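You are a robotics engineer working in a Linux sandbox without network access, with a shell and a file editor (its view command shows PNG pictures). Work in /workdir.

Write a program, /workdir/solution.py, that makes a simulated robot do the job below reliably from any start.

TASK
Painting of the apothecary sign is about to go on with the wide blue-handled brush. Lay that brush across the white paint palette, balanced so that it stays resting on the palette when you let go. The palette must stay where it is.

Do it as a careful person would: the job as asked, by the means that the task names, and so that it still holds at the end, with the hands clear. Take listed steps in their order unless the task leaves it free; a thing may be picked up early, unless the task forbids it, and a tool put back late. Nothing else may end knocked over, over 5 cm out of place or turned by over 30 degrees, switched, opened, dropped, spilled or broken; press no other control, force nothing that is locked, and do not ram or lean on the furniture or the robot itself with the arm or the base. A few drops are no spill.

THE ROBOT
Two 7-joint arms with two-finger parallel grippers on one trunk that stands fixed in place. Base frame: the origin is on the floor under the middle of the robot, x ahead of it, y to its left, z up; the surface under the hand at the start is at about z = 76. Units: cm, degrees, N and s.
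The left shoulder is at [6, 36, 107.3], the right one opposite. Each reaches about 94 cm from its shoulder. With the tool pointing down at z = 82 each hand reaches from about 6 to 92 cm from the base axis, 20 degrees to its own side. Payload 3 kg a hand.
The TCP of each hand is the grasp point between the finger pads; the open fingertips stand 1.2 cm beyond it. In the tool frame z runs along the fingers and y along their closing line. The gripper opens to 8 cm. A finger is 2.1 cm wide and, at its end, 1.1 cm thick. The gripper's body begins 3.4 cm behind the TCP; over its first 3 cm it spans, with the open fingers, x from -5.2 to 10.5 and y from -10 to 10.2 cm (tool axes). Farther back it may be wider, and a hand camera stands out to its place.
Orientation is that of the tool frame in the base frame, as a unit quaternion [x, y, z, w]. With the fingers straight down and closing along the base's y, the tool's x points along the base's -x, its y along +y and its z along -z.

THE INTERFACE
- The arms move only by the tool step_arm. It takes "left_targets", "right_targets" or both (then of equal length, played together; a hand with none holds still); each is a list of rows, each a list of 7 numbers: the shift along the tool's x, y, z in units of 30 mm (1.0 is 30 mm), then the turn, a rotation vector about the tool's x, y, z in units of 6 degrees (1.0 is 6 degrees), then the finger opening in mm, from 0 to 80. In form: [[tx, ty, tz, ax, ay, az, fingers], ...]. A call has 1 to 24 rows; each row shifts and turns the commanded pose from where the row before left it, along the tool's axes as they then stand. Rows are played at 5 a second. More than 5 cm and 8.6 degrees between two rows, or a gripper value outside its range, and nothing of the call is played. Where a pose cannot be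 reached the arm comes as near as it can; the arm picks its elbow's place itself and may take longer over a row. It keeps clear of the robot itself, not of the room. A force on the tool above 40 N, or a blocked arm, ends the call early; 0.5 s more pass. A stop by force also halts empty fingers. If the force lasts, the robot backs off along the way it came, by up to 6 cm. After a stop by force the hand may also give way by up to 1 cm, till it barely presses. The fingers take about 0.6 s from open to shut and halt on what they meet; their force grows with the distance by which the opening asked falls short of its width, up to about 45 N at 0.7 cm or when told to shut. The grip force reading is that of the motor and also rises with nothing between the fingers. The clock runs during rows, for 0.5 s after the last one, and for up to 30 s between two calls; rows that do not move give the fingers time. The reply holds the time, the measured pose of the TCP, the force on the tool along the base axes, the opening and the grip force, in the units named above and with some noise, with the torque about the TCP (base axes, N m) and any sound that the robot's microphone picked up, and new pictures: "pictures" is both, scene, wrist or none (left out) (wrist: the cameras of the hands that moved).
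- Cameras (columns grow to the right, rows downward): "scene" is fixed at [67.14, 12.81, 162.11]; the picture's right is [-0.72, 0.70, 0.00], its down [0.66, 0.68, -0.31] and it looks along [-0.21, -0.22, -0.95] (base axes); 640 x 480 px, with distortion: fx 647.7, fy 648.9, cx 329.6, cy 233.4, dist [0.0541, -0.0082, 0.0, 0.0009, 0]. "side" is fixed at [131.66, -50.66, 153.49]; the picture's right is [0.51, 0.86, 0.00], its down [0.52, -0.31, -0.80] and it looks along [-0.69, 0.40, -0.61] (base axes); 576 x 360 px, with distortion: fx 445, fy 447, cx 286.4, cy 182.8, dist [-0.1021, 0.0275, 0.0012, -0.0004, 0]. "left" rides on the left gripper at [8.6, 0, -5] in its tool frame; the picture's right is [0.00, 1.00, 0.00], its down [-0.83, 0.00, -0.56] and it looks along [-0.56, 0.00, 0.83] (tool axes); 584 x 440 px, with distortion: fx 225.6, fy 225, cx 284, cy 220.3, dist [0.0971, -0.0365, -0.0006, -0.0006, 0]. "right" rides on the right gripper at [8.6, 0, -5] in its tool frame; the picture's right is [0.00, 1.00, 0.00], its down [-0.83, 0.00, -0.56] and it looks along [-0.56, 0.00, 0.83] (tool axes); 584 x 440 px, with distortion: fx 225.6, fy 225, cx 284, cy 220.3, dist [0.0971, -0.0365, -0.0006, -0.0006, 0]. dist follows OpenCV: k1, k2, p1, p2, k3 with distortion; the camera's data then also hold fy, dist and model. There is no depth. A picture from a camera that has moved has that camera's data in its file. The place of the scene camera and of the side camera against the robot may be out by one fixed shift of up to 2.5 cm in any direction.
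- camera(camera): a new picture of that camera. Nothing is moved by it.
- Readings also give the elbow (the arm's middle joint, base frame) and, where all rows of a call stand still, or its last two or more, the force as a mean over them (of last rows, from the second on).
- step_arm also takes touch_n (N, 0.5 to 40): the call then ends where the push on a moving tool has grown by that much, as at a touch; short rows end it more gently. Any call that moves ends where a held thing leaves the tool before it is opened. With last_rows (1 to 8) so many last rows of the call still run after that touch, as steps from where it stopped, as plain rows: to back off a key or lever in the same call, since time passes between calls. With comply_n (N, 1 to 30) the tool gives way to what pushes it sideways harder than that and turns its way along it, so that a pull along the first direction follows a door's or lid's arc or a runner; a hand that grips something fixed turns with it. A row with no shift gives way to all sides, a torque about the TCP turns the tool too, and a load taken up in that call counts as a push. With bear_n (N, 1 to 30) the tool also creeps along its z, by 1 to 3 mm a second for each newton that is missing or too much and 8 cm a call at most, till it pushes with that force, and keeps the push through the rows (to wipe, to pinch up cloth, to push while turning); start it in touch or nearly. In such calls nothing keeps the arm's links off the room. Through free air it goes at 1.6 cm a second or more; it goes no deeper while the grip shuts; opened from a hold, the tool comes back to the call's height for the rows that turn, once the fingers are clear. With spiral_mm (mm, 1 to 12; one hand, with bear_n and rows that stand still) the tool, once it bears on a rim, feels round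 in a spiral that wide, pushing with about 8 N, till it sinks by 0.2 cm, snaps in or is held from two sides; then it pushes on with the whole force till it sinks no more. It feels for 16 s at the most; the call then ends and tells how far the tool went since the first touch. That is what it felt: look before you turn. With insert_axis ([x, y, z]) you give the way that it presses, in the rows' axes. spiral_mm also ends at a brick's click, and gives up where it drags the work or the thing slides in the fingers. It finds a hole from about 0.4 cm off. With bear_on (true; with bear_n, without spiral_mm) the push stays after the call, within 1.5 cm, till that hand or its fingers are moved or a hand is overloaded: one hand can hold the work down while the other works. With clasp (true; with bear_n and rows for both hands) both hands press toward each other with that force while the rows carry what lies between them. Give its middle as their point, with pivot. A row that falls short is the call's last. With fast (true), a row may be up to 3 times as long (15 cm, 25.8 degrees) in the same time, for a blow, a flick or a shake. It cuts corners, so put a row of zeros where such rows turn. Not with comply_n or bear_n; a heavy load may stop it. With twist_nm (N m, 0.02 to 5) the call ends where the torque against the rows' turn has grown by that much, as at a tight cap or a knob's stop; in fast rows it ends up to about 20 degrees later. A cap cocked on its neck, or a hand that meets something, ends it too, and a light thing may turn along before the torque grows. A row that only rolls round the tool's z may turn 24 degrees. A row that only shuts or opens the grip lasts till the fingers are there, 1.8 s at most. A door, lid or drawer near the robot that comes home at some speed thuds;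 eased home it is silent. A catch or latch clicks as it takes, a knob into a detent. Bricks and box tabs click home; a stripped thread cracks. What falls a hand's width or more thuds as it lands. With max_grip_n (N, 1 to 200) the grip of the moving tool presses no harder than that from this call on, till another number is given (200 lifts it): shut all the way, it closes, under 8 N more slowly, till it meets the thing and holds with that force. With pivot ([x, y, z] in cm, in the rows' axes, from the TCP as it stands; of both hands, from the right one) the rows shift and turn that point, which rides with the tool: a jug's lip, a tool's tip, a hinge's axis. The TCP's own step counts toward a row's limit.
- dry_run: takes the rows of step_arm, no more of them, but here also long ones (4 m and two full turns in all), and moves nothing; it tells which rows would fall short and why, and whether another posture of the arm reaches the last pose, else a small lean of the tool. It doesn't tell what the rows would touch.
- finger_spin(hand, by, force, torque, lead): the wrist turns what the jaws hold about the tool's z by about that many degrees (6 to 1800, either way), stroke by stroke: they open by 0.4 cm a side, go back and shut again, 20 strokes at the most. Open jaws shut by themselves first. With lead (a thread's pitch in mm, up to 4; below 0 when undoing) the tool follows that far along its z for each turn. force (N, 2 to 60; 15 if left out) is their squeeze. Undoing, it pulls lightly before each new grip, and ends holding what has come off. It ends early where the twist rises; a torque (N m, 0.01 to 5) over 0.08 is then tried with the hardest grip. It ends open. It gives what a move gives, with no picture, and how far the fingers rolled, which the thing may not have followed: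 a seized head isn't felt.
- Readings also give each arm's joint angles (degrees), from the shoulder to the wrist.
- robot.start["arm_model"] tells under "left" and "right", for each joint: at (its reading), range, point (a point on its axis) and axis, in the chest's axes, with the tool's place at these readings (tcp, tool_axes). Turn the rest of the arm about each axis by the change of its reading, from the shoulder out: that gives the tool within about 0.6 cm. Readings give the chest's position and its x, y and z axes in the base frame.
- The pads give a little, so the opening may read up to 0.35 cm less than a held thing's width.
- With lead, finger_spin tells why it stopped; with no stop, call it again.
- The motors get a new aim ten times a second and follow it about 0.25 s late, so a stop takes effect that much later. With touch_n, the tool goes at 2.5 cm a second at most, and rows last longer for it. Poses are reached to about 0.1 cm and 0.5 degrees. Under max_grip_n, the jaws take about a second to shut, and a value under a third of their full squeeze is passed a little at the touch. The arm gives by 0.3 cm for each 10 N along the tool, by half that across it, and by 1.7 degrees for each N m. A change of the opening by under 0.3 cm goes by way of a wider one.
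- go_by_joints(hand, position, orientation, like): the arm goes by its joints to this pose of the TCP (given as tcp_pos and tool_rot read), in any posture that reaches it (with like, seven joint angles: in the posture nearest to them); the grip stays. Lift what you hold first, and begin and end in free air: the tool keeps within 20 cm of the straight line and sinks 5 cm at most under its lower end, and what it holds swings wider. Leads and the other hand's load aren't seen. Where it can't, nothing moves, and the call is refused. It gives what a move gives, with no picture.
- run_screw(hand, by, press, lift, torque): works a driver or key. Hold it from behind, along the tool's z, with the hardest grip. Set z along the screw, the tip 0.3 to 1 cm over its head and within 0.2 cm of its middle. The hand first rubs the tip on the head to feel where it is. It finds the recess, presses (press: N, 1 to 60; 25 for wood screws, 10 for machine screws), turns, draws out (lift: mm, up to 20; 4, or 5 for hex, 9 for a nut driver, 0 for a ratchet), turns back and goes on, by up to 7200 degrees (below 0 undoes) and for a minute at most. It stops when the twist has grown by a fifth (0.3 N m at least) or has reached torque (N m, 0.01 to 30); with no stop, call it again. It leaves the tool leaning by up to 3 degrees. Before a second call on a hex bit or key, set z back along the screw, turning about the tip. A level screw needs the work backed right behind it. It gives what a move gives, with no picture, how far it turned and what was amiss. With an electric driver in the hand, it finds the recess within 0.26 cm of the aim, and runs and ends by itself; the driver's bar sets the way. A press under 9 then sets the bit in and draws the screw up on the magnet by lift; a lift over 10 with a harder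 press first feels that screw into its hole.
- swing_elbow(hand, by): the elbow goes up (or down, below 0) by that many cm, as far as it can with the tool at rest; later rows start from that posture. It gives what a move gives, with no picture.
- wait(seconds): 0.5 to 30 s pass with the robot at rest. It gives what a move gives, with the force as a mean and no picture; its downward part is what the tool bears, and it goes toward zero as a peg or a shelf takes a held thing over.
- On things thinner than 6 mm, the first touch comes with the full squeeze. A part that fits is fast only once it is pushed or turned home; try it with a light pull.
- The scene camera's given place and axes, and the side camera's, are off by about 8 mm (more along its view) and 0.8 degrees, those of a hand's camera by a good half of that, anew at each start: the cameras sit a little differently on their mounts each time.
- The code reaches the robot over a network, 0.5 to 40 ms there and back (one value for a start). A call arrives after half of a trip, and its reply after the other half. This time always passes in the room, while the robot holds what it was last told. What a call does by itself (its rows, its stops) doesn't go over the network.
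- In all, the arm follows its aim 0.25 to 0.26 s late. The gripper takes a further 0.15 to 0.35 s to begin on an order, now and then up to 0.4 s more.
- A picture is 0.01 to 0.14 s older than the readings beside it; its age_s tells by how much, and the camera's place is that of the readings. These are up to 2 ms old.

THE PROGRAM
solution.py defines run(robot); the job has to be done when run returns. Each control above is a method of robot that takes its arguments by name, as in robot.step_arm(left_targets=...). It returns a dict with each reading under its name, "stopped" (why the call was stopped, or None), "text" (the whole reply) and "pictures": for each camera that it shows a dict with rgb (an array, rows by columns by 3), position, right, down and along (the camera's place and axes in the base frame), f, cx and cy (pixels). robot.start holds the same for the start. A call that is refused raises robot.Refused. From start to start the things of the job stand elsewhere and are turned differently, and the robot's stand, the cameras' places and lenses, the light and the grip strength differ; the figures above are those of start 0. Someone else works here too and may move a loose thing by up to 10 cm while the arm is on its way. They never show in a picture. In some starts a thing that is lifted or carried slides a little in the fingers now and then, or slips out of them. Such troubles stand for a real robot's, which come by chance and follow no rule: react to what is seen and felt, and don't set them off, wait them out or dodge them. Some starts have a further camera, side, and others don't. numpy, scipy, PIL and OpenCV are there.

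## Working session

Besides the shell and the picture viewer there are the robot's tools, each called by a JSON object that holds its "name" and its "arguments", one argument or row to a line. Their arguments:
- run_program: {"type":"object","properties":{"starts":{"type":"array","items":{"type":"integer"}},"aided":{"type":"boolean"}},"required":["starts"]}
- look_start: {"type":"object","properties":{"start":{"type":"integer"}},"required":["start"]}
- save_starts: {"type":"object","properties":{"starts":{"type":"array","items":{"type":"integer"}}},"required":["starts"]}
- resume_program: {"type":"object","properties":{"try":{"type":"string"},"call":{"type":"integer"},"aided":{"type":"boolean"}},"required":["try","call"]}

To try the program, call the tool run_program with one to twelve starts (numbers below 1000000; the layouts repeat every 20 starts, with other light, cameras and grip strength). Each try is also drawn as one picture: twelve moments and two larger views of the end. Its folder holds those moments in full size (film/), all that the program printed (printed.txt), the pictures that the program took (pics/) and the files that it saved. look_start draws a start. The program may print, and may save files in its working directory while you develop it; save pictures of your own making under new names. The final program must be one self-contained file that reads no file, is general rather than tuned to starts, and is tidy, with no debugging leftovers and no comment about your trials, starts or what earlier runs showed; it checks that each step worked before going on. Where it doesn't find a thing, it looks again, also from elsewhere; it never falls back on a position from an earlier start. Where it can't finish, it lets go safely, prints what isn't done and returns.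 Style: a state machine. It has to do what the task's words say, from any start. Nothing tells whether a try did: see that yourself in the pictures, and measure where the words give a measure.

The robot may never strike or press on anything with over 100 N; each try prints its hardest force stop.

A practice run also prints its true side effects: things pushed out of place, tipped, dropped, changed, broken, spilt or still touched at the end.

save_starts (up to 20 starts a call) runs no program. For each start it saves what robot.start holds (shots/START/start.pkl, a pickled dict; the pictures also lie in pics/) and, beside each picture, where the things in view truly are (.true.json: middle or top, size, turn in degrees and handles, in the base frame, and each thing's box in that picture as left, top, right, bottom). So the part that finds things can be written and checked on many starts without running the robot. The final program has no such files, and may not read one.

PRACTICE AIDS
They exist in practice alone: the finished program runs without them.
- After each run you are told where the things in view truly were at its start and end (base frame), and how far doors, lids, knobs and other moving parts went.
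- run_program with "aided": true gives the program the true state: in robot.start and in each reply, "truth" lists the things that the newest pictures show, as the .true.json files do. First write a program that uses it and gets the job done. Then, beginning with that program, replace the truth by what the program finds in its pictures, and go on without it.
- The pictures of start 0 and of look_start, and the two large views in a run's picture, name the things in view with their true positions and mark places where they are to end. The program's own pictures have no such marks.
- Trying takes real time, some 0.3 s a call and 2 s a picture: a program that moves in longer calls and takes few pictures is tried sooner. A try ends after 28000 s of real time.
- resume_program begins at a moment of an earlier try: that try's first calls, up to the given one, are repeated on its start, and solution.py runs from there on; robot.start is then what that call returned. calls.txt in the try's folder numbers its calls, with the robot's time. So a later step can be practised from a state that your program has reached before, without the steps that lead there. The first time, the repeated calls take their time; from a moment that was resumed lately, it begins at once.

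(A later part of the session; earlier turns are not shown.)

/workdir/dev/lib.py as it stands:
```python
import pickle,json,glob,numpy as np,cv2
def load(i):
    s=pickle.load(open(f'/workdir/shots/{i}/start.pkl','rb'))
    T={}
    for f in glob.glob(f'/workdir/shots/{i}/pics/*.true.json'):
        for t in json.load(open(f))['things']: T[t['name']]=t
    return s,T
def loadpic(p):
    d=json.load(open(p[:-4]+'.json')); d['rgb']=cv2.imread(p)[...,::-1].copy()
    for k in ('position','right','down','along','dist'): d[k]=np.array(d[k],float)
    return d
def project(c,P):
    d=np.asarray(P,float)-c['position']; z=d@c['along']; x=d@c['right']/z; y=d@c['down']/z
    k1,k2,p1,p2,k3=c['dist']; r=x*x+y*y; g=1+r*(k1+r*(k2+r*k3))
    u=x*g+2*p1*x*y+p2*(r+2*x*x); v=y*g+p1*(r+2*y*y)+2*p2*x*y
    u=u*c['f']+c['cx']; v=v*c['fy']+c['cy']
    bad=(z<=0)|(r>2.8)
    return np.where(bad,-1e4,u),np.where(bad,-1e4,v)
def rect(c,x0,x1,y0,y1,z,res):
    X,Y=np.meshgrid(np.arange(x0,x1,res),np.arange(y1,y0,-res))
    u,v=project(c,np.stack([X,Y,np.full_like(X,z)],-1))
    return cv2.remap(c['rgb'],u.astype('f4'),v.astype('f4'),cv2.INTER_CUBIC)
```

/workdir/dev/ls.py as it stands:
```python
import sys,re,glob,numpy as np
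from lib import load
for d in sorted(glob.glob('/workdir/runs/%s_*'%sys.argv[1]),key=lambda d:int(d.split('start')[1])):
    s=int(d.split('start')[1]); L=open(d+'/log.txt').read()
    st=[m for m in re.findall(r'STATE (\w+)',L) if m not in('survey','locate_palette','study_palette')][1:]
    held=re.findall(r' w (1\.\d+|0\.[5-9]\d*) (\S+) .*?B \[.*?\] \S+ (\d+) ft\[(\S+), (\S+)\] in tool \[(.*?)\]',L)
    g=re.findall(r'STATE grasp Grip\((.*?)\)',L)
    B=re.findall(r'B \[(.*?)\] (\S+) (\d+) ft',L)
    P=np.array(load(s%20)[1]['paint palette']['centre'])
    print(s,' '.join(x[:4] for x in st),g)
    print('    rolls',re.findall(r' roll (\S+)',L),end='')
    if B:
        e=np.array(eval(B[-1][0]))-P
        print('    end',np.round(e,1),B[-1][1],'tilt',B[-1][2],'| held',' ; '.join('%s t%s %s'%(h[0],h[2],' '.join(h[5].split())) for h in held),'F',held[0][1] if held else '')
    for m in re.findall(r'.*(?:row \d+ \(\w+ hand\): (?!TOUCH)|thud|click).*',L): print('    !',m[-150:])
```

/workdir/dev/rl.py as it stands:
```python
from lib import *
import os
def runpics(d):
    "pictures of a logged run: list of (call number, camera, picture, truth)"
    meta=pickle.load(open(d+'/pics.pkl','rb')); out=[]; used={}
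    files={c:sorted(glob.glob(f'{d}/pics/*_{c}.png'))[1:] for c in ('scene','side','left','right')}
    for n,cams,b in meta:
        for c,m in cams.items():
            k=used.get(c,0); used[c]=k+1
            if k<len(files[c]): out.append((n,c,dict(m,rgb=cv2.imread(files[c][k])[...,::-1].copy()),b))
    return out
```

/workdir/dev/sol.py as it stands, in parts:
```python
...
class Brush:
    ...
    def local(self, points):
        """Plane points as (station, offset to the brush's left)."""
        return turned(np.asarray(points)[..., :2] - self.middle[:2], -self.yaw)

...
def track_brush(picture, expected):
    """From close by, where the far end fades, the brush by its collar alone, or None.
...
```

{"name": "run_program", "arguments": {
  "starts": [29,79,80,81,82,83,84,85,86,87,88,89],
  "aided": true
}}

```text
start 29: the program ran to its end; ended at 59 s after 32 calls; force stops 0; side effects: none; picture: runs/019_start29/film.png
truly, at the start (base frame, cm): varnish brush middle [59.0, 4.0, 76.7], turned -74.0 degrees; paint palette middle [84.3, -8.8, 76.6], turned -90.0 degrees; tube cap middle [59.8, 19.2, 78.4], turned 93.0 degrees; tube cap middle [60.3, 29.5, 78.4], turned 87.0 degrees; tube cap middle [59.3, 36.3, 78.4], turned 92.0 degrees; lamp black paint tube middle [68.1, 19.6, 77.3], turned 93.0 degrees; antique gold paint tube middle [68.6, 29.0, 77.3], turned 87.0 degrees; copper paint tube middle [67.6, 36.6, 77.3], turned 92.0 degrees; tube cap middle [59.8, 45.0, 78.4], turned 90.0 degrees; terry rag middle [70.7, -12.0, 76.9]; olive green paint tube middle [68.1, 45.0, 77.3], turned 90.0 degrees; apothecary sign middle [78.6, -36.1, 76.6], turned -90.0 degrees; flat paint brush middle [63.8, -54.6, 76.7], turned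 63.0 degrees; felt sheet middle [81.0, -36.7, 76.1]
truly, at the end (base frame, cm): varnish brush middle [84.2, -9.0, 77.9], turned -36.0 degrees; paint palette middle [84.3, -8.8, 76.6], turned -90.0 degrees; tube cap middle [59.8, 45.0, 78.4], turned 90.0 degrees; tube cap middle [59.3, 36.3, 78.4], turned 92.0 degrees; tube cap middle [60.3, 29.5, 78.4], turned 87.0 degrees; copper paint tube middle [67.6, 36.6, 77.3], turned 92.0 degrees; olive green paint tube middle [68.1, 45.0, 77.3], turned 90.0 degrees; flat paint brush middle [63.8, -54.6, 76.7], turned 63.0 degrees; antique gold paint tube middle [68.6, 29.0, 77.3], turned 87.0 degrees; tube cap middle [59.8, 19.2, 78.4], turned 93.0 degrees; tube cap middle [67.7, -57.5, 78.4], turned 92.0 degrees; lamp black paint tube middle [68.1, 19.6, 77.3], turned 93.0 degrees; apothecary sign middle [78.6, -36.1, 76.6], turned -90.0 degrees; pearl grey paint tube middle [76.0, -57.3, 77.3], turned 92.0 degrees
Done: the brush rests across the palette.

start 79: the program ran to its end; ended at 60 s after 33 calls; force stops 0; side effects: none; picture: runs/019_start79/film.png
truly, at the start (base frame, cm): varnish brush middle [55.6, 2.7, 76.7], turned 18.0 degrees; paint palette middle [79.3, -8.8, 76.6], turned -90.0 degrees; tube cap middle [54.8, 19.2, 78.4], turned 93.0 degrees; tube cap middle [55.3, 29.5, 78.4], turned 87.0 degrees; tube cap middle [54.3, 36.3, 78.4], turned 92.0 degrees; lamp black paint tube middle [63.1, 19.6, 77.3], turned 93.0 degrees; antique gold paint tube middle [63.6, 29.0, 77.3], turned 87.0 degrees; copper paint tube middle [62.6, 36.7, 77.3], turned 92.0 degrees; apothecary sign middle [73.6, -36.1, 76.6], turned -90.0 degrees; tube cap middle [54.8, 45.0, 78.4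], turned 90.0 degrees; flat paint brush middle [58.8, -54.6, 76.7], turned 63.0 degrees; felt sheet middle [76.0, -36.7, 76.1]; olive green paint tube middle [63.1, 45.0, 77.3], turned 90.0 degrees; terry rag middle [65.7, -12.0, 76.9]; tube cap middle [62.7, -57.5, 78.4], turned 92.0 degrees; pearl grey paint tube middle [71.0, -57.3, 77.3], turned 92.0 degrees
truly, at the end (base frame, cm): varnish brush middle [79.7, -9.1, 77.9], turned -39.0 degrees; paint palette middle [79.3, -8.8, 76.6], turned -90.0 degrees; tube cap middle [54.8, 45.0, 78.4], turned 90.0 degrees; tube cap middle [54.3, 36.3, 78.4], turned 92.0 degrees; tube cap middle [55.3, 29.5, 78.4], turned 87.0 degrees; olive green paint tube middle [63.1, 45.0, 77.3], turned 90.0 degrees; copper paint tube middle [62.6, 36.7, 77.3], turned 92.0 degrees; flat paint brush middle [58.8, -54.6, 76.7], turned 63.0 degrees; antique gold paint tube middle [63.6, 29.0, 77.3], turned 87.0 degrees; tube cap middle [62.7, -57.5, 78.4], turned 92.0 degrees; tube cap middle [54.8, 19.2, 78.4], turned 93.0 degrees; lamp black paint tube middle [63.1, 19.6, 77.3], turned 93.0 degrees; apothecary sign middle [73.6, -36.1, 76.6], turned -90.0 degrees; pearl grey paint tube middle [71.0, -57.3, 77.3], turned 92.0 degrees; felt sheet middle [76.0, -36.7, 76.1]
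Done: the brush rests across the palette.

start 80: the program ran to its end; ended at 57 s after 32 calls; force stops 0; side effects: none; picture: runs/019_start80/film.png
truly, at the start (base frame, cm): varnish brush middle [50.6, 5.5, 76.7], turned -17.0 degrees; paint palette middle [74.3, -8.8, 76.6], turned -90.0 degrees; terry rag middle [60.7, -12.0, 76.9]; apothecary sign middle [68.6, -36.1, 76.6], turned -90.0 degrees; felt sheet middle [71.0, -36.7, 76.1]; antique gold paint tube middle [58.6, 29.0, 77.3], turned 87.0 degrees; lamp black paint tube middle [58.1, 19.6, 77.3], turned 93.0 degrees; tube cap middle [50.3, 29.5, 78.4], turned 87.0 degrees; tube cap middle [49.8, 19.2, 78.4], turned 93.0 degrees; copper paint tube middle [57.6, 36.7, 77.3], turned 92.0 degrees; tube cap middle [49.3, 36.3, 78.4], turned 92.0 degrees; lattice medallion middle [87.1, -20.4, 76.2], turned -90.0 degrees; olive green paint tube middle [58.1, 45.0, 77.3], turned 90.0 degrees; letter y middle [88.6, -23.1, 76.2], turned -90.0 degrees; letter a middle [89.4, -19.6, 76.2], turned -90.0 degrees; detail brush middle [78.0, 36.0, 76.3], turned -86.0 degrees
truly, at the end (base frame, cm): varnish brush middle [74.3, -8.7, 77.9], turned -39.0 degrees; paint palette middle [74.3, -8.8, 76.6], turned -90.0 degrees; tube cap middle [49.8, 45.0, 78.4], turned 90.0 degrees; tube cap middle [49.3, 36.3, 78.4], turned 92.0 degrees; tube cap middle [50.3, 29.5, 78.4], turned 87.0 degrees; olive green paint tube middle [58.1, 45.0, 77.3], turned 90.0 degrees; copper paint tube middle [57.6, 36.7, 77.3], turned 92.0 degrees; flat paint brush middle [53.8, -54.6, 76.7], turned 63.0 degrees; antique gold paint tube middle [58.6, 29.0, 77.3], turned 87.0 degrees; tube cap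 middle [57.7, -57.5, 78.4], turned 92.0 degrees; tube cap middle [49.8, 19.2, 78.4], turned 93.0 degrees; apothecary sign middle [68.6, -36.1, 76.6], turned -90.0 degrees; pearl grey paint tube middle [66.0, -57.3, 77.3], turned 92.0 degrees; lamp black paint tube middle [58.1, 19.6, 77.3], turned 93.0 degrees; felt sheet middle [71.0, -36.7, 76.1]
Done: the brush rests across the palette.

start 81: the program ran to its end; ended at 101 s after 61 calls; force stops 0; side effects: none; picture: runs/019_start81/film.png
truly, at the start (base frame, cm): varnish brush middle [56.0, -3.5, 76.7], turned -88.0 degrees; paint palette middle [84.3, -8.8, 76.6], turned -90.0 degrees; tube cap middle [59.8, 19.2, 78.4], turned 93.0 degrees; tube cap middle [60.3, 29.5, 78.4], turned 87.0 degrees; lamp black paint tube middle [68.1, 19.6, 77.3], turned 93.0 degrees; antique gold paint tube middle [68.6, 29.0, 77.3], turned 87.0 degrees; tube cap middle [59.3, 36.3, 78.4], turned 92.0 degrees; copper paint tube middle [67.6, 36.6, 77.3], turned 92.0 degrees; tube cap middle [59.8, 45.0, 78.4], turned 90.0 degrees; terry rag middle [70.7, -12.0, 76.9]; olive green paint tube middle [68.1, 45.0, 77.3], turned 90.0 degrees; apothecary sign middle [78.6, -36.1, 76.6], turned -90.0 degrees; flat paint brush middle [63.8, -54.6, 76.7], turned 63.0 degrees; felt sheet middle [81.0, -36.7, 76.1]; tube cap middle [67.7, -57.5, 78.4], turned 92.0 degrees; felt scrap middle [89.0, 3.6, 77.2]
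truly, at the end (base frame, cm): varnish brush middle [84.4, -9.2, 77.9], turned -35.0 degrees; paint palette middle [84.3, -8.8, 76.6], turned -90.0 degrees; tube cap middle [59.8, 45.0, 78.4], turned 90.0 degrees; tube cap middle [59.3, 36.3, 78.4], turned 92.0 degrees; tube cap middle [60.3, 29.5, 78.4], turned 87.0 degrees; copper paint tube middle [67.6, 36.6, 77.3], turned 92.0 degrees; olive green paint tube middle [68.1, 45.0, 77.3], turned 90.0 degrees; flat paint brush middle [63.8, -54.6, 76.7], turned 63.0 degrees; antique gold paint tube middle [68.6, 29.0, 77.3], turned 87.0 degrees; tube cap middle [59.8, 19.2, 78.4], turned 93.0 degrees; tube cap middle [67.7, -57.5, 78.4], turned 92.0 degrees; lamp black paint tube middle [68.1, 19.6, 77.3], turned 93.0 degrees; pearl grey paint tube middle [76.0, -57.3, 77.3], turned 92.0 degrees; apothecary sign middle [78.6, -36.1, 76.6], turned -90.0 degrees
Done: the brush rests across the palette.

start 82: the program ran to its end; ended at 75 s after 45 calls; force stops 0; side effects: none; picture: runs/019_start82/film.png
truly, at the start (base frame, cm): varnish brush middle [48.2, -6.9, 76.7], turned -87.0 degrees; paint palette middle [74.3, -13.8, 76.6], turned -90.0 degrees; antique gold paint tube middle [58.6, 24.0, 77.3], turned 87.0 degrees; lamp black paint tube middle [58.1, 14.6, 77.3], turned 93.0 degrees; apothecary sign middle [68.6, -41.1, 76.6], turned -90.0 degrees; terry rag middle [60.7, -17.0, 76.9]; tube cap middle [50.3, 24.5, 78.4], turned 87.0 degrees; felt sheet middle [71.0, -41.7, 76.1]; tube cap middle [49.8, 14.2, 78.4], turned 93.0 degrees; copper paint tube middle [57.6, 31.7, 77.3], turned 92.0 degrees; detail brush middle [78.0, 31.0, 76.3], turned -86.0 degrees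; tube cap middle [49.3, 31.3, 78.4], turned 92.0 degrees; olive green paint tube middle [58.1, 40.0, 77.3], turned 90.0 degrees; flat paint brush middle [53.8, -59.6, 76.7], turned 63.0 degrees; tube cap middle [49.8, 40.0, 78.4], turned 90.0 degrees; felt scrap middle [79.0, -1.4, 77.2]
truly, at the end (base frame, cm): varnish brush middle [74.3, -13.9, 77.9], turned -39.0 degrees; paint palette middle [74.3, -13.8, 76.6], turned -90.0 degrees; tube cap middle [49.8, 40.0, 78.4], turned 90.0 degrees; tube cap middle [49.3, 31.3, 78.4], turned 92.0 degrees; olive green paint tube middle [58.1, 40.0, 77.3], turned 90.0 degrees; copper paint tube middle [57.6, 31.7, 77.3], turned 92.0 degrees; tube cap middle [50.3, 24.5, 78.4], turned 87.0 degrees; flat paint brush middle [53.8, -59.6, 76.7], turned 63.0 degrees; antique gold paint tube middle [58.6, 24.0, 77.3], turned 87.0 degrees; tube cap middle [57.7, -62.5, 78.4], turned 92.0 degrees; apothecary sign middle [68.6, -41.1, 76.6], turned -90.0 degrees; tube cap middle [49.8, 14.2, 78.4], turned 93.0 degrees; felt sheet middle [71.0, -41.7, 76.1]; pearl grey paint tube middle [66.0, -62.3, 77.3], turned 92.0 degrees; lamp black paint tube middle [58.1, 14.6, 77.3], turned 93.0 degrees; terry rag middle [60.7, -17.0, 76.9]
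Done: the brush rests across the palette.

start 83: the program ran to its end; ended at 80 s after 46 calls; force stops 0; side effects: none; picture: runs/019_start83/film.png
truly, at the start (base frame, cm): varnish brush middle [56.6, 9.7, 76.7], turned -169.0 degrees; paint palette middle [79.3, -8.8, 76.6], turned -90.0 degrees; terry rag middle [65.7, -12.0, 76.9]; tube cap middle [54.8, 19.2, 78.4], turned 93.0 degrees; tube cap middle [55.3, 29.5, 78.4], turned 87.0 degrees; tube cap middle [54.3, 36.3, 78.4], turned 92.0 degrees; lamp black paint tube middle [63.1, 19.6, 77.3], turned 93.0 degrees; antique gold paint tube middle [63.6, 29.0, 77.3], turned 87.0 degrees; copper paint tube middle [62.6, 36.7, 77.3], turned 92.0 degrees; apothecary sign middle [73.6, -36.1, 76.6], turned -90.0 degrees; tube cap middle [54.8, 45.0, 78.4], turned 90.0 degrees; olive green paint tube middle [63.1, 45.0, 77.3], turned 90.0 degrees; felt sheet middle [76.0, -36.7, 76.1]; flat paint brush middle [58.8, -54.6, 76.7], turned 63.0 degrees; felt scrap middle [84.0, 3.6, 77.2]; detail brush middle [83.0, 36.0, 76.3], turned -86.0 degrees
truly, at the end (base frame, cm): varnish brush middle [79.1, -9.0, 77.9], turned -40.0 degrees; paint palette middle [79.3, -8.8, 76.6], turned -90.0 degrees; tube cap middle [54.8, 45.0, 78.4], turned 90.0 degrees; tube cap middle [54.3, 36.3, 78.4], turned 92.0 degrees; tube cap middle [55.3, 29.5, 78.4], turned 87.0 degrees; olive green paint tube middle [63.1, 45.0, 77.3], turned 90.0 degrees; copper paint tube middle [62.6, 36.7, 77.3], turned 92.0 degrees; flat paint brush middle [58.8, -54.6, 76.7], turned 63.0 degrees; antique gold paint tube middle [63.6, 29.0, 77.3], turned 87.0 degrees; tube cap middle [62.7, -57.5, 78.4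], turned 92.0 degrees; tube cap middle [54.8, 19.2, 78.4], turned 93.0 degrees; lamp black paint tube middle [63.1, 19.6, 77.3], turned 93.0 degrees; apothecary sign middle [73.6, -36.1, 76.6], turned -90.0 degrees; pearl grey paint tube middle [71.0, -57.3, 77.3], turned 92.0 degrees; felt sheet middle [76.0, -36.7, 76.1]
Done: the brush rests across the palette.

start 84: the program ran to its end; ended at 57 s after 32 calls; force stops 0; side effects: none; picture: runs/019_start84/film.png
truly, at the start (base frame, cm): varnish brush middle [53.3, -2.0, 76.7], turned 175.0 degrees; paint palette middle [74.3, -8.8, 76.6], turned -90.0 degrees; terry rag middle [60.7, -12.0, 76.9]; lamp black paint tube middle [58.1, 19.6, 77.3], turned 93.0 degrees; tube cap middle [49.8, 19.2, 78.4], turned 93.0 degrees; antique gold paint tube middle [58.6, 29.0, 77.3], turned 87.0 degrees; apothecary sign middle [68.6, -36.1, 76.6], turned -90.0 degrees; tube cap middle [50.3, 29.5, 78.4], turned 87.0 degrees; felt sheet middle [71.0, -36.7, 76.1]; copper paint tube middle [57.6, 36.7, 77.3], turned 92.0 degrees; tube cap middle [49.3, 36.3, 78.4], turned 92.0 degrees; felt scrap middle [79.0, 3.6, 77.2]; flat paint brush middle [53.8, -54.6, 76.7], turned 63.0 degrees; detail brush middle [78.0, 36.0, 76.3], turned -86.0 degrees; olive green paint tube middle [58.1, 45.0, 77.3], turned 90.0 degrees; tube cap middle [49.8, 45.0, 78.4], turned 90.0 degrees
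truly, at the end (base frame, cm): varnish brush middle [74.1, -8.7, 77.9], turned 137.0 degrees; paint palette middle [74.3, -8.8, 76.6], turned -90.0 degrees; tube cap middle [49.8, 45.0, 78.4], turned 90.0 degrees; tube cap middle [49.3, 36.3, 78.4], turned 92.0 degrees; tube cap middle [50.3, 29.5, 78.4], turned 87.0 degrees; olive green paint tube middle [58.1, 45.0, 77.3], turned 90.0 degrees; copper paint tube middle [57.6, 36.7, 77.3], turned 92.0 degrees; flat paint brush middle [53.8, -54.6, 76.7], turned 63.0 degrees; antique gold paint tube middle [58.6, 29.0, 77.3], turned 87.0 degrees; tube cap middle [57.7, -57.5, 78.4], turned 92.0 degrees; tube cap middle [49.8, 19.2, 78.4], turned 93.0 degrees; apothecary sign middle [68.6, -36.1, 76.6], turned -90.0 degrees; pearl grey paint tube middle [66.0, -57.3, 77.3], turned 92.0 degrees; lamp black paint tube middle [58.1, 19.6, 77.3], turned 93.0 degrees; felt sheet middle [71.0, -36.7, 76.1]; terry rag middle [60.7, -12.0, 76.9]
Done: the brush rests across the palette.

start 85: the program ran to its end; ended at 82 s after 51 calls; force stops 0; side effects: none; picture: runs/019_start85/film.png
truly, at the start (base frame, cm): varnish brush middle [54.0, -7.2, 76.7], turned -67.0 degrees; paint palette middle [79.3, -8.8, 76.6], turned -90.0 degrees; tube cap middle [54.8, 19.2, 78.4], turned 93.0 degrees; lamp black paint tube middle [63.1, 19.6, 77.3], turned 93.0 degrees; tube cap middle [55.3, 29.5, 78.4], turned 87.0 degrees; antique gold paint tube middle [63.6, 29.0, 77.3], turned 87.0 degrees; tube cap middle [54.3, 36.3, 78.4], turned 92.0 degrees; copper paint tube middle [62.6, 36.7, 77.3], turned 92.0 degrees; tube cap middle [54.8, 45.0, 78.4], turned 90.0 degrees; terry rag middle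 [65.7, -12.0, 76.9]; olive green paint tube middle [63.1, 45.0, 77.3], turned 90.0 degrees; flat paint brush middle [58.8, -54.6, 76.7], turned 63.0 degrees; apothecary sign middle [73.6, -36.1, 76.6], turned -90.0 degrees; felt scrap middle [84.0, 3.6, 77.2]; tube cap middle [62.7, -57.5, 78.4], turned 92.0 degrees; felt sheet middle [76.0, -36.7, 76.1]
truly, at the end (base frame, cm): varnish brush middle [78.1, -9.3, 78.0], turned -49.0 degrees; paint palette middle [79.3, -6.0, 76.6], turned -64.0 degrees; tube cap middle [54.8, 45.0, 78.4], turned 90.0 degrees; tube cap middle [54.3, 36.3, 78.4], turned 92.0 degrees; tube cap middle [55.3, 29.5, 78.4], turned 87.0 degrees; olive green paint tube middle [63.1, 45.0, 77.3], turned 90.0 degrees; copper paint tube middle [62.6, 36.7, 77.3], turned 92.0 degrees; flat paint brush middle [58.8, -54.6, 76.7], turned 63.0 degrees; antique gold paint tube middle [63.6, 29.0, 77.3], turned 87.0 degrees; tube cap middle [62.7, -57.5, 78.4], turned 92.0 degrees; tube cap middle [54.8, 19.2, 78.4], turned 93.0 degrees; lamp black paint tube middle [63.1, 19.6, 77.3], turned 93.0 degrees; apothecary sign middle [73.6, -36.1, 76.6], turned -90.0 degrees; pearl grey paint tube middle [71.0, -57.3, 77.3], turned 92.0 degrees; felt sheet middle [76.0, -36.7, 76.1]
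Not done: the brush is not known to rest on the palette; the palette has shifted.

start 86: the program ran to its end; ended at 64 s after 34 calls; force stops 0; side effects: none; picture: runs/019_start86/film.png
truly, at the start (base frame, cm): varnish brush middle [48.6, -6.8, 76.7], turned 65.0 degrees; paint palette middle [74.3, -13.8, 76.6], turned -90.0 degrees; lamp black paint tube middle [58.1, 14.6, 77.3], turned 93.0 degrees; antique gold paint tube middle [58.6, 24.0, 77.3], turned 87.0 degrees; tube cap middle [49.8, 14.2, 78.4], turned 93.0 degrees; tube cap middle [50.3, 24.5, 78.4], turned 87.0 degrees; copper paint tube middle [57.6, 31.7, 77.3], turned 92.0 degrees; felt scrap middle [79.0, -1.4, 77.2]; tube cap middle [49.3, 31.3, 78.4], turned 92.0 degrees; detail brush middle [78.0, 31.0, 76.3], turned -86.0 degrees; apothecary sign middle [68.6, -41.1, 76.6], turned -90.0 degrees; terry rag middle [60.7, -17.0, 76.9]; mixing cup middle [92.0, 15.0, 79.5], turned -90.0 degrees; olive green paint tube middle [58.1, 40.0, 77.3], turned 90.0 degrees; felt sheet middle [71.0, -41.7, 76.1]; flat paint brush middle [53.8, -59.6, 76.7], turned 63.0 degrees
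truly, at the end (base frame, cm): varnish brush middle [74.4, -14.0, 77.9], turned -39.0 degrees; paint palette middle [74.3, -13.8, 76.6], turned -90.0 degrees; tube cap middle [49.8, 40.0, 78.4], turned 90.0 degrees; tube cap middle [49.3, 31.3, 78.4], turned 92.0 degrees; olive green paint tube middle [58.1, 40.0, 77.3], turned 90.0 degrees; copper paint tube middle [57.6, 31.7, 77.3], turned 92.0 degrees; tube cap middle [50.3, 24.5, 78.4], turned 87.0 degrees; flat paint brush middle [53.8, -59.6, 76.7], turned 63.0 degrees; antique gold paint tube middle [58.6, 24.0, 77.3], turned 87.0 degrees; tube cap middle [57.7, -62.5, 78.4], turned 92.0 degrees; apothecary sign middle [68.6, -41.1, 76.6], turned -90.0 degrees; tube cap middle [49.8, 14.2, 78.4], turned 93.0 degrees; felt sheet middle [71.0, -41.7, 76.1]; pearl grey paint tube middle [66.0, -62.3, 77.3], turned 92.0 degrees; terry rag middle [60.7, -17.0, 76.9]; lamp black paint tube middle [58.1, 14.6, 77.3], turned 93.0 degrees
Done: the brush rests across the palette.

start 87: the program ran to its end; ended at 82 s after 47 calls; force stops 0; side effects: none; picture: runs/019_start87/film.png
truly, at the start (base frame, cm): varnish brush middle [62.4, 9.0, 76.7], turned 42.0 degrees; paint palette middle [79.3, -3.8, 76.6], turned -90.0 degrees; tube cap middle [55.3, 34.5, 78.4], turned 87.0 degrees; antique gold paint tube middle [63.6, 34.0, 77.3], turned 87.0 degrees; tube cap middle [54.3, 41.3, 78.4], turned 92.0 degrees; copper paint tube middle [62.6, 41.7, 77.3], turned 92.0 degrees; tube cap middle [54.8, 24.2, 78.4], turned 93.0 degrees; lamp black paint tube middle [63.1, 24.6, 77.3], turned 93.0 degrees; tube cap middle [54.8, 50.0, 78.4], turned 90.0 degrees; olive green paint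 tube middle [63.1, 50.0, 77.3], turned 90.0 degrees; apothecary sign middle [73.6, -31.1, 76.6], turned -90.0 degrees; terry rag middle [65.7, -7.0, 76.9]; flat paint brush middle [58.8, -49.6, 76.7], turned 63.0 degrees; detail brush middle [83.0, 41.0, 76.3], turned -86.0 degrees; felt sheet middle [76.0, -31.7, 76.1]; tube cap middle [62.7, -52.5, 78.4], turned 92.0 degrees
truly, at the end (base frame, cm): varnish brush middle [79.1, -3.6, 77.9], turned -35.0 degrees; paint palette middle [79.4, -3.8, 76.6], turned -90.0 degrees; tube cap middle [54.3, 41.3, 78.4], turned 92.0 degrees; tube cap middle [54.8, 50.0, 78.4], turned 90.0 degrees; tube cap middle [55.3, 34.5, 78.4], turned 87.0 degrees; copper paint tube middle [62.6, 41.7, 77.3], turned 92.0 degrees; flat paint brush middle [58.8, -49.6, 76.7], turned 63.0 degrees; tube cap middle [54.8, 24.2, 78.4], turned 93.0 degrees; olive green paint tube middle [63.1, 50.0, 77.3], turned 90.0 degrees; tube cap middle [62.7, -52.5, 78.4], turned 92.0 degrees; antique gold paint tube middle [63.6, 34.0, 77.3], turned 87.0 degrees; lamp black paint tube middle [63.1, 24.6, 77.3], turned 93.0 degrees; pearl grey paint tube middle [71.0, -52.3, 77.3], turned 92.0 degrees; apothecary sign middle [73.6, -31.1, 76.6], turned -90.0 degrees; felt sheet middle [76.0, -31.7, 76.1]
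Done: the brush rests across the palette.

start 88: the program ran to its end; ended at 62 s after 34 calls; force stops 0; side effects: none; picture: runs/019_start88/film.png
truly, at the start (base frame, cm): varnish brush middle [55.4, -3.8, 76.7], turned 11.0 degrees; paint palette middle [81.0, -15.4, 76.6], turned 85.0 degrees; apothecary sign middle [73.6, -41.1, 76.6], turned -90.0 degrees; tube cap middle [54.8, 14.2, 78.4], turned 93.0 degrees; flat paint brush middle [58.8, -59.6, 76.7], turned 63.0 degrees; tube cap middle [55.3, 24.5, 78.4], turned 87.0 degrees; felt sheet middle [76.0, -41.7, 76.1]; terry rag middle [65.7, -17.0, 76.9]; lamp black paint tube middle [63.1, 14.6, 77.3], turned 93.0 degrees; antique gold paint tube middle [63.6, 24.0, 77.3], turned 87.0 degrees; tube cap middle [54.3, 31.3, 78.4], turned 92.0 degrees; tube cap middle [62.7, -62.5, 78.4], turned 92.0 degrees; copper paint tube middle [62.6, 31.7, 77.3], turned 92.0 degrees; pearl grey paint tube middle [71.0, -62.3, 77.3], turned 92.0 degrees; tube cap middle [54.8, 40.0, 78.4], turned 90.0 degrees; olive green paint tube middle [63.1, 40.0, 77.3], turned 90.0 degrees
truly, at the end (base frame, cm): varnish brush middle [81.2, -15.3, 77.9], turned -40.0 degrees; paint palette middle [81.0, -15.4, 76.6], turned 85.0 degrees; tube cap middle [54.8, 40.0, 78.4], turned 90.0 degrees; tube cap middle [54.3, 31.3, 78.4], turned 92.0 degrees; olive green paint tube middle [63.1, 40.0, 77.3], turned 90.0 degrees; tube cap middle [55.3, 24.5, 78.4], turned 87.0 degrees; copper paint tube middle [62.6, 31.7, 77.3], turned 92.0 degrees; flat paint brush middle [58.8, -59.6, 76.7], turned 63.0 degrees; antique gold paint tube middle [63.6, 24.0, 77.3], turned 87.0 degrees; tube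 cap middle [62.7, -62.5, 78.4], turned 92.0 degrees; tube cap middle [54.8, 14.2, 78.4], turned 93.0 degrees; apothecary sign middle [73.6, -41.1, 76.6], turned -90.0 degrees; lamp black paint tube middle [63.1, 14.6, 77.3], turned 93.0 degrees; pearl grey paint tube middle [71.0, -62.3, 77.3], turned 92.0 degrees; felt sheet middle [76.0, -41.7, 76.1]; terry rag middle [65.7, -17.0, 76.9]
Done: the brush rests across the palette.

start 89: the program ran to its end; ended at 77 s after 45 calls; force stops 0; side effects: none; picture: runs/019_start89/film.png
truly, at the start (base frame, cm): varnish brush middle [59.0, 4.0, 76.7], turned -74.0 degrees; paint palette middle [84.3, -8.8, 76.6], turned -90.0 degrees; tube cap middle [59.8, 19.2, 78.4], turned 93.0 degrees; tube cap middle [60.3, 29.5, 78.4], turned 87.0 degrees; lamp black paint tube middle [68.1, 19.6, 77.3], turned 93.0 degrees; tube cap middle [59.3, 36.3, 78.4], turned 92.0 degrees; terry rag middle [70.7, -12.0, 76.9]; antique gold paint tube middle [68.6, 29.0, 77.3], turned 87.0 degrees; apothecary sign middle [78.6, -36.1, 76.6], turned -90.0 degrees; copper paint tube middle [67.6, 36.6, 77.3], turned 92.0 degrees; felt sheet middle [81.0, -36.7, 76.1]; tube cap middle [59.8, 45.0, 78.4], turned 90.0 degrees; olive green paint tube middle [68.1, 45.0, 77.3], turned 90.0 degrees; flat paint brush middle [63.8, -54.6, 76.7], turned 63.0 degrees; tube cap middle [67.7, -57.5, 78.4], turned 92.0 degrees; pearl grey paint tube middle [76.0, -57.3, 77.3], turned 92.0 degrees
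truly, at the end (base frame, cm): varnish brush middle [84.5, -8.8, 77.9], turned -34.0 degrees; paint palette middle [84.3, -8.8, 76.6], turned -90.0 degrees; tube cap middle [59.8, 45.0, 78.4], turned 90.0 degrees; tube cap middle [59.3, 36.3, 78.4], turned 92.0 degrees; tube cap middle [60.3, 29.5, 78.4], turned 87.0 degrees; copper paint tube middle [67.6, 36.6, 77.3], turned 92.0 degrees; olive green paint tube middle [68.1, 45.0, 77.3], turned 90.0 degrees; flat paint brush middle [63.8, -54.6, 76.7], turned 63.0 degrees; tube cap middle [59.8, 19.2, 78.4], turned 93.0 degrees; antique gold paint tube middle [68.6, 29.0, 77.3], turned 87.0 degrees; tube cap middle [67.7, -57.5, 78.4], turned 92.0 degrees; lamp black paint tube middle [68.1, 19.6, 77.3], turned 93.0 degrees; pearl grey paint tube middle [76.0, -57.3, 77.3], turned 92.0 degrees; apothecary sign middle [78.6, -36.1, 76.6], turned -90.0 degrees
Done: the brush rests across the palette.
```

```bash
cd /workdir/dev; python3 ls.py 019 | cut -c1-300; sed -n '/STATE grasp/,$p' ../runs/019_start85/log.txt | cut -c1-200
```

```text
29 aim reac gras lift carr line lowe chec fini ['-3.00 l12']
    rolls []    end [-0.1 -0.2  1.3] -36.0 tilt 0 | held 1.29 t1 3.1 0. 1.6 ; 1.29 t1 3. 0. 1.6 ; 1.29 t1 3. -0. 1.5 ; 1.26 t5 3.1 0.1 1.6 F 23.2
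79 aim reac gras lift carr line lowe chec fini ['-2.00 l0']
    rolls []    end [ 0.4 -0.3  1.3] -39.0 tilt 0 | held 1.26 t0 1.9 -0. 0.7 ; 1.26 t0 2. 0. 0.7 ; 1.26 t1 1.9 0. 0.7 ; 1.26 t1 1.9 -0. 0.7 F 30.1
80 aim reac gras lift carr line lowe chec fini ['-2.00 l0']
    rolls []    end [0.  0.1 1.3] -39.0 tilt 0 | held 1.25 t1 2.2 0. 0.8 ; 1.24 t25 2.2 0. 0.9 ; 1.23 t17 2.4 -0. 1. ; 1.23 t17 2.3 -0. 0.9 F 39.2
81 aim reac retr aim aim reac gras lift carr reco aim reac gras lift carr line lowe chec fini ['-2.00 l15', '-3.00 l12']
    rolls []    end [ 0.1 -0.4  1.3] -35.0 tilt 144 | held 1.25 t5 1.8 0. 1.5 ; 1.25 t5 1.7 0. 1.5 ; 1.26 t178 2.8 0. 1.5 ; 1.26 t178 2.9 -0. 1.5 ; 1.22 t159 2.9 -0. 1.5 ; 1.21 t161 3. 0. 1.8 F 27.3
    !  -80.7 w 0.01 21.3 fz -0.9 | B [62.4, -6.9, 76.7] -64.0 178 ft[75.8, 77.6] in tool [-8.2  3.5  5.6] row 11 (right hand): the held thing left the tool 
82 aim reac retr aim aim reac gras lift carr line lowe chec fini ['-1.00 l0']
    rolls []    end [ 0.  -0.1  1.3] -39.0 tilt 0 | held 1.31 t1 1.1 0. 0.7 ; 1.31 t1 1.1 -0. 0.7 ; 1.31 t2 1.1 -0.1 0.7 ; 1.31 t1 1.1 -0. 0.7 F 27.3
83 aim reac gras lift reco aim reac gras lift carr line lowe chec fini ['-2.00 l0', '-1.00 l0']
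    rolls []    end [-0.2 -0.2  1.3] -40.0 tilt 0 | held 1.27 t0 2. -0. 0.7 ; 1.29 t1 1. -0. 0.7 ; 1.29 t1 1. -0. 0.6 ; 1.25 t13 1. 0. 0.7 ; 1.25 t14 1. 0. 0.8 F 31.3
84 aim reac gras lift carr line lowe chec fini ['-2.00 l0']
    rolls []    end [-0.2  0.1  1.3] 137.0 tilt 0 | held 1.28 t0 2. 0. 0.7 ; 1.28 t0 2. 0. 0.7 ; 1.28 t1 2. 0. 0.7 ; 1.28 t0 2. 0. 0.7 F 38.9
85 aim reac gras lift carr reco aim reac gras lift carr line line lowe chec let_ ['-2.00 l0', '-1.00 l0']
    rolls []    end [-1.2 -0.5  1.4] -49.0 tilt 78 | held 1.29 t0 1.9 -0. 0.7 ; 1.29 t0 2. -0. 0.7 ; 1.3 t0 1. 0. 0.6 ; 1.3 t0 1. 0. 0.6 ; 1.3 t41 0.9 0. 1.6 ; 1.22 t20 1.1 -0. 1.1 ; 1.23 t19 1.2 -0. 1.1 F 30.4
    ! 7 -111.0 w 0.0 23.6 fz -0.7 | B [66.9, -10.7, 77.4] -47.0 0 ft[76.6, 78.1] in tool [-6.7  2.5  7. ] row 11 (right hand): the held thing left the tool 
86 aim reac gras lift carr line lowe chec fini ['-2.00 l0']
    rolls []    end [ 0.1 -0.2  1.3] -39.0 tilt 0 | held 1.26 t0 1.9 -0. 0.8 ; 1.26 t0 1.9 0. 0.7 ; 1.23 t15 1.9 0.1 0.8 ; 1.23 t14 1.9 -0. 0.8 F 38.7
87 aim reac gras lift carr reco aim reac gras lift carr line lowe chec fini ['-2.00 l0', '-2.00 l0']
    rolls []    end [-0.2  0.2  1.3] -35.0 tilt 36 | held 1.25 t0 2.1 -0. 0.8 ; 1.25 t0 2.1 -0. 0.8 ; 1.28 t4 1.8 0.1 0.8 ; 1.28 t4 1.9 0.1 0.8 ; 1.28 t4 1.9 0.1 0.7 ; 1.27 t30 1.8 0. 0.8 F 30.9
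    ! 1] q7 -118.9 w 0.0 24.2 fz -0.4 | B [67.5, 0.4, 77.4] 4.0 4 ft[76.4, 78.4] in tool [-4.6 -3.3  7.1] row 10 (right hand): the held thing left the tool 
88 aim reac gras lift carr line lowe chec fini ['-2.00 l0']
    rolls []    end [0.2 0.1 1.3] -40.0 tilt 0 | held 1.27 t0 2.2 0. 0.7 ; 1.27 t0 2.1 0. 0.7 ; 1.27 t0 2.2 0. 0.6 ; 1.27 t0 2.2 -0. 0.7 F 30.5
89 aim reac retr aim aim reac gras lift carr line lowe chec fini ['-2.00 l15']
    rolls []    end [0.2 0.  1.3] -34.0 tilt 0 | held 1.31 t1 1.7 0. 1.4 ; 1.31 t1 1.7 0.1 1.4 ; 1.27 t8 1.7 0. 1.3 ; 1.27 t7 1.7 -0.1 1.4 F 31.0
STATE grasp Grip(-2.00 l0) None
  #17 27.6 r [53.31, -5.43, 77.39] q7 -65.3 w 1.29 30.4 fz 0.8 | B [54.1, -7.2, 76.7] -67.0 0 ft[76.0, 77.4] in tool [ 1.9 -0.   0.7]  
       track_brush Brush(54.1 -7.1 76.7 y-68 p0.0)
STATE lift Grip(-2.00 l0) None
  #18 29.7 r [53.32, -5.4, 84.57] q7 -68.9 w 1.29 30.4 fz 0.6 | B [54.1, -7.2, 83.9] -67.0 0 ft[83.1, 84.6] in tool [ 2.  -0.   0.7]  
STATE carry Grip(-2.00 l0) None
       track_brush Brush(54.1 -7.1 76.7 y-68 p0.0)
       update Grip(-1.78 l0)
  #20 32.5 r [73.73, -13.0, 84.36] q7 -111.0 w 0.0 23.6 fz -0.7 | B [66.9, -10.7, 77.4] -47.0 0 ft[76.6, 78.1] in tool [-6.7  2.5  7. ] row 11 (right hand): the held thing left the tool 
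STATE recover Grip(-1.78 l0) Brush(79.1 -9.0 77.9 y-39 p0.0)
  #21 34.1 r [73.74, -12.99, 84.36] q7 -110.9 w 2.59 0.0 fz -0.4   
  #22 35.2 r [73.66, -12.99, 84.5] q7 -110.9 w 2.59 0.1 fz 0.3   
  #23 36.9 r [73.68, -13.18, 96.09] q7 -113.0 w 8.0 0.0 fz 0.2 | B [66.9, -10.7, 77.4] -47.0 0 ft[76.6, 78.1] in tool [-6.8  2.4 18.7]  
       sight_brush Sight(L11.2 b1)
       fit_brush Brush(66.8 -10.6 76.7 y-47 p0.0) 0.12
STATE aim Grip(-1.78 l0) Brush(79.1 -9.0 77.9 y-39 p0.0)
  #25 39.0 r [62.48, -19.04, 95.97] q7 -109.0 w 8.0 0.0 fz 0.6 | B [66.9, -10.7, 77.4] -47.0 0 ft[76.6, 78.1] in tool [-3.1 -9.  18.5]  
       sight_brush Sight(L11.3 b1)
       fit_brush Brush(67.0 -10.5 76.7 y-47 p0.0) 0.11
  #26 41.0 r [68.5, -12.1, 85.37] q7 -99.7 w 8.0 0.1 fz -0.8 | B [66.9, -10.7, 77.4] -47.0 0 ft[76.6, 78.1] in tool [-2.1  0.2  8. ]  
       sight_brush Sight(L11.3 b1)
       fit_brush Brush(66.9 -10.7 77.2 y-47 p0.6) 0.04
       lying_brush Brush(66.9 -10.7 77.2 y-47 p0.6)
  #28 42.7 r [66.12, -9.87, 81.96] q7 -95.3 w 2.59 0.1 fz 0.2   
STATE reach_down Grip(-1.00 l0) Brush(79.1 -9.0 77.9 y-39 p0.0)
  #29 46.1 r [66.15, -9.95, 78.66] q7 -94.5 w 2.59 0.1 fz -1.5   
  #30 48.8 r [66.21, -9.93, 77.97] q7 -94.3 w 2.59 0.0 fz 0.2   
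  #31 camera {'camera': 'right'} | B [66.9, -10.7, 77.4] -47.0 0 ft[76.6, 78.1]
       track_brush Brush(66.8 -10.5 77.2 y-47 p0.6)
STATE grasp Grip(-1.00 l0) Brush(79.1 -9.0 77.9 y-39 p0.0)
  #32 51.1 r [66.2, -9.93, 77.97] q7 -94.3 w 1.3 27.8 fz -0.2 | B [66.9, -10.7, 77.4] -47.0 0 ft[76.6, 78.1] in tool [1.  0.  0.6]  
       track_brush Brush(66.8 -10.5 77.2 y-47 p0.6)
STATE lift Grip(-1.00 l0) Brush(79.1 -9.0 77.9 y-39 p0.0)
  #33 53.2 r [66.2, -9.94, 84.43] q7 -96.1 w 1.3 27.2 fz -0.7 | B [66.9, -10.7, 83.8] -47.0 0 ft[83.1, 84.6] in tool [1.  0.  0.6]  
STATE carry Grip(-1.00 l0) Brush(79.1 -9.0 77.9 y-39 p0.0)
       track_brush Brush(66.8 -10.5 77.2 y-47 p0.6)
       update Grip(-0.84 l0)
  #35 55.1 r [74.44, -13.61, 84.51] q7 -111.5 w 1.3 27.5 fz 1.1 | B [75.1, -14.2, 82.9] -38.0 41 ft[75.5, 90.3] in tool [0.9 0.  1.6]  
       find_palette Pal(79.4 -9.0 y-34)
STATE line_up Grip(-0.84 l0) Brush(79.1 -9.0 77.9 y-39 p0.0)
       track_brush Brush(67.9 -11.7 77.2 y-46 p0.6)
       update Grip(-2.44 l0)
  #36 57.5 r [77.44, -7.36, 84.48] q7 -110.5 w 1.3 27.0 fz -0.3   
  #37 60.0 r [77.42, -7.4, 80.63] q7 -110.4 w 1.22 25.7 fz 0.9 | B [78.3, -8.1, 79.5] -38.0 20 ft[75.7, 83.4] in tool [ 1.1 -0.   1.1] row 10 (right hand): TOUCH 
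       track_brush Brush(67.5 -11.2 77.2 y-46 p0.6)
       update Grip(-1.84 l0)
STATE line_up Grip(-2.44 l0) Brush(79.4 -9.0 77.9 y-38 p0.0)
       track_brush Brush(67.5 -11.2 77.2 y-46 p0.6)
       update Grip(-1.84 l0)
  #38 61.4 r [77.93, -7.95, 80.77] q7 -111.0 w 1.22 25.4 fz -0.5   
  #39 62.7 r [77.96, -7.9, 79.97] q7 -110.8 w 1.23 25.9 fz 0.2 | B [78.9, -8.6, 78.9] -39.0 19 ft[75.4, 82.4] in tool [ 1.2 -0.   1.1] row 4 (right hand): TOUCH 
       track_brush Brush(67.4 -11.2 77.2 y-46 p0.6)
       update Grip(-1.80 l0)
STATE lower Grip(-1.84 l0) Brush(79.4 -9.0 77.9 y-38 p0.0)
  #40 64.1 r [78.01, -7.92, 79.93] q7 -110.8 w 1.23 25.9 fz 0.0  row 4 (right hand): TOUCH 
  #41 65.5 r [77.98, -7.85, 79.88] q7 -110.7 w 1.23 26.1 fz 0.3  row 4 (right hand): TOUCH 
  #42 67.0 r [77.98, -7.85, 79.87] q7 -110.7 w 2.55 0.1 fz 0.4   
  #43 68.7 r [78.04, -7.93, 84.52] q7 -111.0 w 2.55 0.0 fz 0.0   
STATE check Grip(-1.84 l0) Brush(79.4 -9.0 77.9 y-38 p0.0)
  #44 70.4 r [77.92, -7.78, 96.12] q7 -112.1 w 8.0 0.1 fz 0.4   
  #46 72.4 r [76.58, -18.23, 96.09] q7 -118.7 w 8.0 0.1 fz -0.1 | B [78.1, -9.3, 78.0] -49.0 78 ft[75.8, 80.1] in tool [-4.2 -8.  18.1]  
       sight_brush Sight(L11.8 b1)
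       find_palette Pal(79.5 -6.4 y-9)
STATE let_go Grip(-1.84 l0) Brush(79.4 -9.0 77.9 y-38 p0.0)
  #47 74.2 r [76.58, -18.23, 96.09] q7 -118.7 w 8.0 0.0 fz -0.4   
  #48 75.3 r [76.58, -18.23, 96.09] q7 -118.7 w 8.0 0.1 fz 0.4   
  #49 76.8 r [76.48, -18.1, 105.8] q7 -120.0 w 8.0 0.0 fz -0.5   
  #51 81.5 r [44.02, -42.1, 105.92] q7 -15.7 w 8.0 0.2 fz -0.1   
```

View /workdir/runs/019_start85/film.png

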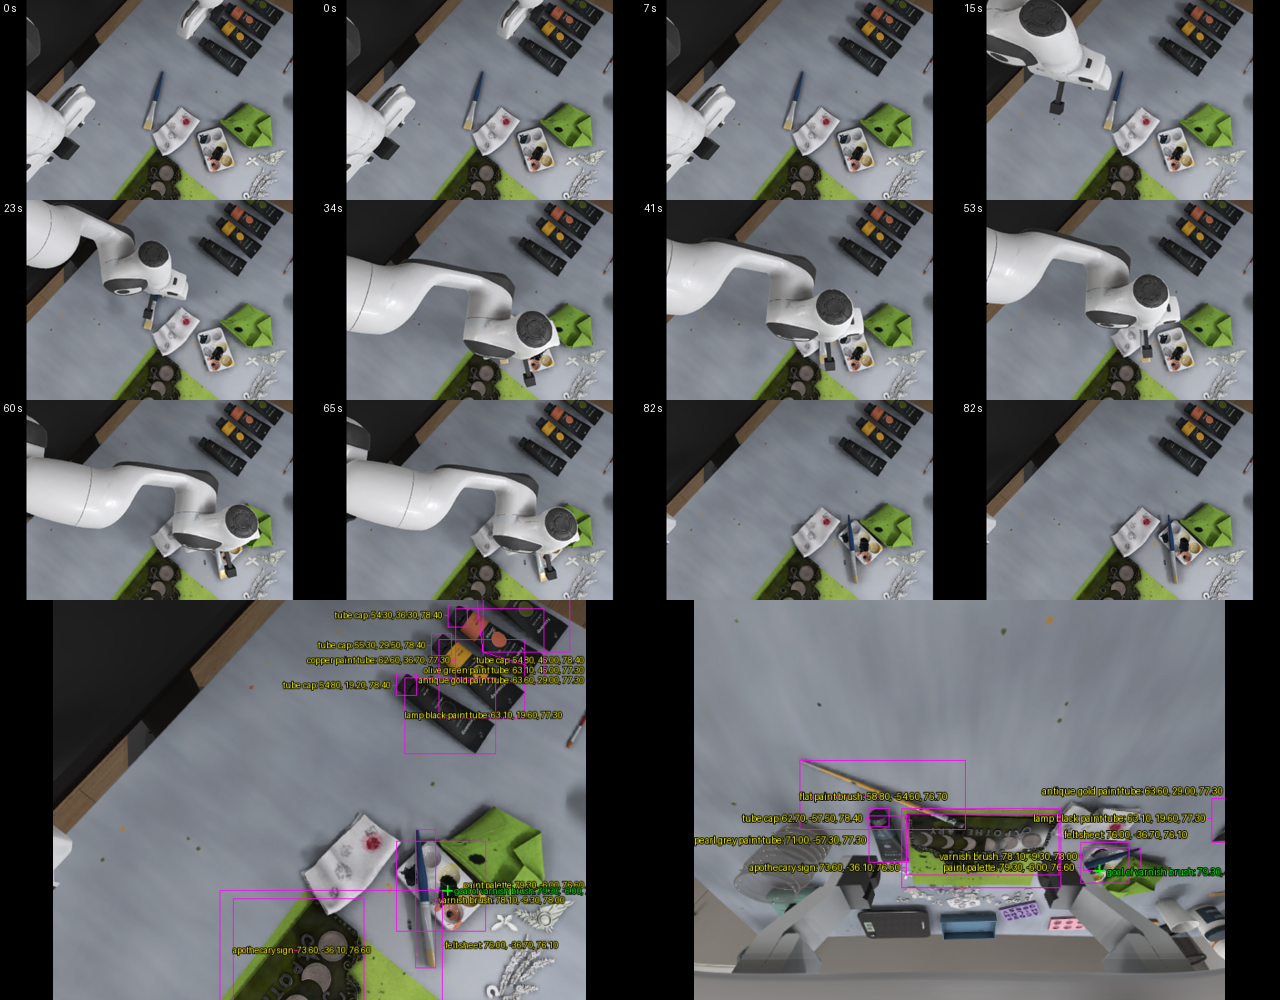

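```bash
cd /workdir/dev; cat > heldstat.py <<'E'
from rl import *
import sol as V, re, multiprocessing as mp
cv2.setNumThreads(1)
def one(d):
    L=open(d+'/log.txt').read().split('\n')
    if any('HOOK' in l for l in L): hook=True
    else: hook=False
    P={n:(p,b) for n,c,p,b in runpics(d) if c in('left','right')}
    out=[]; state=None; ref=None
    for l in L:
        m=re.match(r'STATE (\w+)',l)
        if m: state=m[1]; continue
        m=re.match(r'  #(\d+) \S+ [lr] (\[.*?\]) q7 \S+ w (\S+) .*\| B',l)
        if not m or int(m[1]) not in P: continue
        n,pos,w=int(m[1]),np.array(eval(m[2])),float(m[3]); p,b=P[n]
        if not 0.7<w<1.9: ref=None; continue
        if state=='grasp':
            B=V.Brush(np.array(b['centre']),b['yaw']); s=V.track_brush(p,B)
            ref=(p,pos,s or B,s is not None,b); continue
        if ref is None: continue
        s=V.track_brush(dict(ref[0],rgb=p['rgb']),ref[2])
        ft=b['foot_top_z']; ft0=ref[4]['foot_top_z']
        out.append((d[-11:],n,state,ref[3],None if s is None else round(float(s.local(ref[1])[0]-ref[2].local(ref[1])[0]),2),b['tilt'],round(ft[1]-ft[0],1),round(ft0[1]-ft0[0],1),hook))
    return out
if __name__=='__main__':
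    ds=sorted(os.path.dirname(f) for f in glob.glob('/workdir/runs/*/pics.pkl'))
    with mp.Pool(2) as Q: R=sum(Q.map(one,ds),[])
    pickle.dump(R,open('heldstat.pkl','wb'))
    print(len(R),'ref missing',sum(not r[3] for r in R),'none',sum(r[4] is None for r in R))
    a=np.abs([r[4] for r in R if r[4] is not None]); print(np.percentile(a,[50,90,95,99]))
    for r in R:
        if r[4] is None or abs(r[4])>0.3 or abs(r[6]-r[7])>1.6: print(r)
    from collections import defaultdict
    D=defaultdict(set);E=defaultdict(set)
    for r in R:
        k=r[0].lstrip('/')[:3]; D[k].add(r[0])
        if 4<r[5]<176: E[k].add(r[0])
    print({k:(len(E[k]),len(D[k])) for k in D})
E
python3 heldstat.py
```

```text
342 ref missing 0 none 0
[0.01   0.069  0.12   0.8349]
('009_start54', 46, 'carry', True, -0.77, 19, 3.6, 1.5, False)
('009_start54', 48, 'line_up', True, -0.76, 19, 3.4, 1.5, False)
('014_start62', 48, 'carry', True, -0.39, 18, 2.9, 4.0, True)
('014_start62', 50, 'line_up', True, -0.39, 18, 2.9, 4.0, True)
('014_start65', 36, 'carry', True, 0.01, 1, 1.5, 3.2, True)
('014_start65', 38, 'line_up', True, 0.01, 1, 1.5, 3.2, True)
('014_start66', 38, 'line_up', True, -0.01, 14, 1.9, 3.6, True)
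('014_start66', 60, 'line_up', True, -0.0, 0, 1.5, 3.2, True)
('014_start66', 82, 'carry', True, -0.0, 0, 1.6, 3.5, True)
('014_start66', 84, 'line_up', True, -0.04, 0, 1.5, 3.5, True)
('015_start72', 55, 'lift', True, -1.21, 26, 10.6, 3.7, False)
('019_start80', 19, 'carry', True, -0.41, 17, 2.7, 1.4, False)
('019_start80', 21, 'line_up', True, -0.42, 17, 2.8, 1.4, False)
('019_start81', 50, 'line_up', True, -0.39, 161, 3.0, 1.8, False)
('019_start85', 35, 'carry', True, -1.41, 41, 14.8, 1.5, False)
('019_start85', 37, 'line_up', True, -0.91, 20, 7.7, 1.5, False)
('019_start85', 39, 'line_up', True, -0.88, 19, 7.0, 1.5, False)
{'008': (1, 3), '009': (3, 12), '010': (3, 4), '011': (1, 4), '012': (2, 4), '013': (3, 4), '014': (7, 8), '015': (6, 6), '016': (6, 6), '017': (6, 6), '018': (3, 10), '019': (8, 12)}
```

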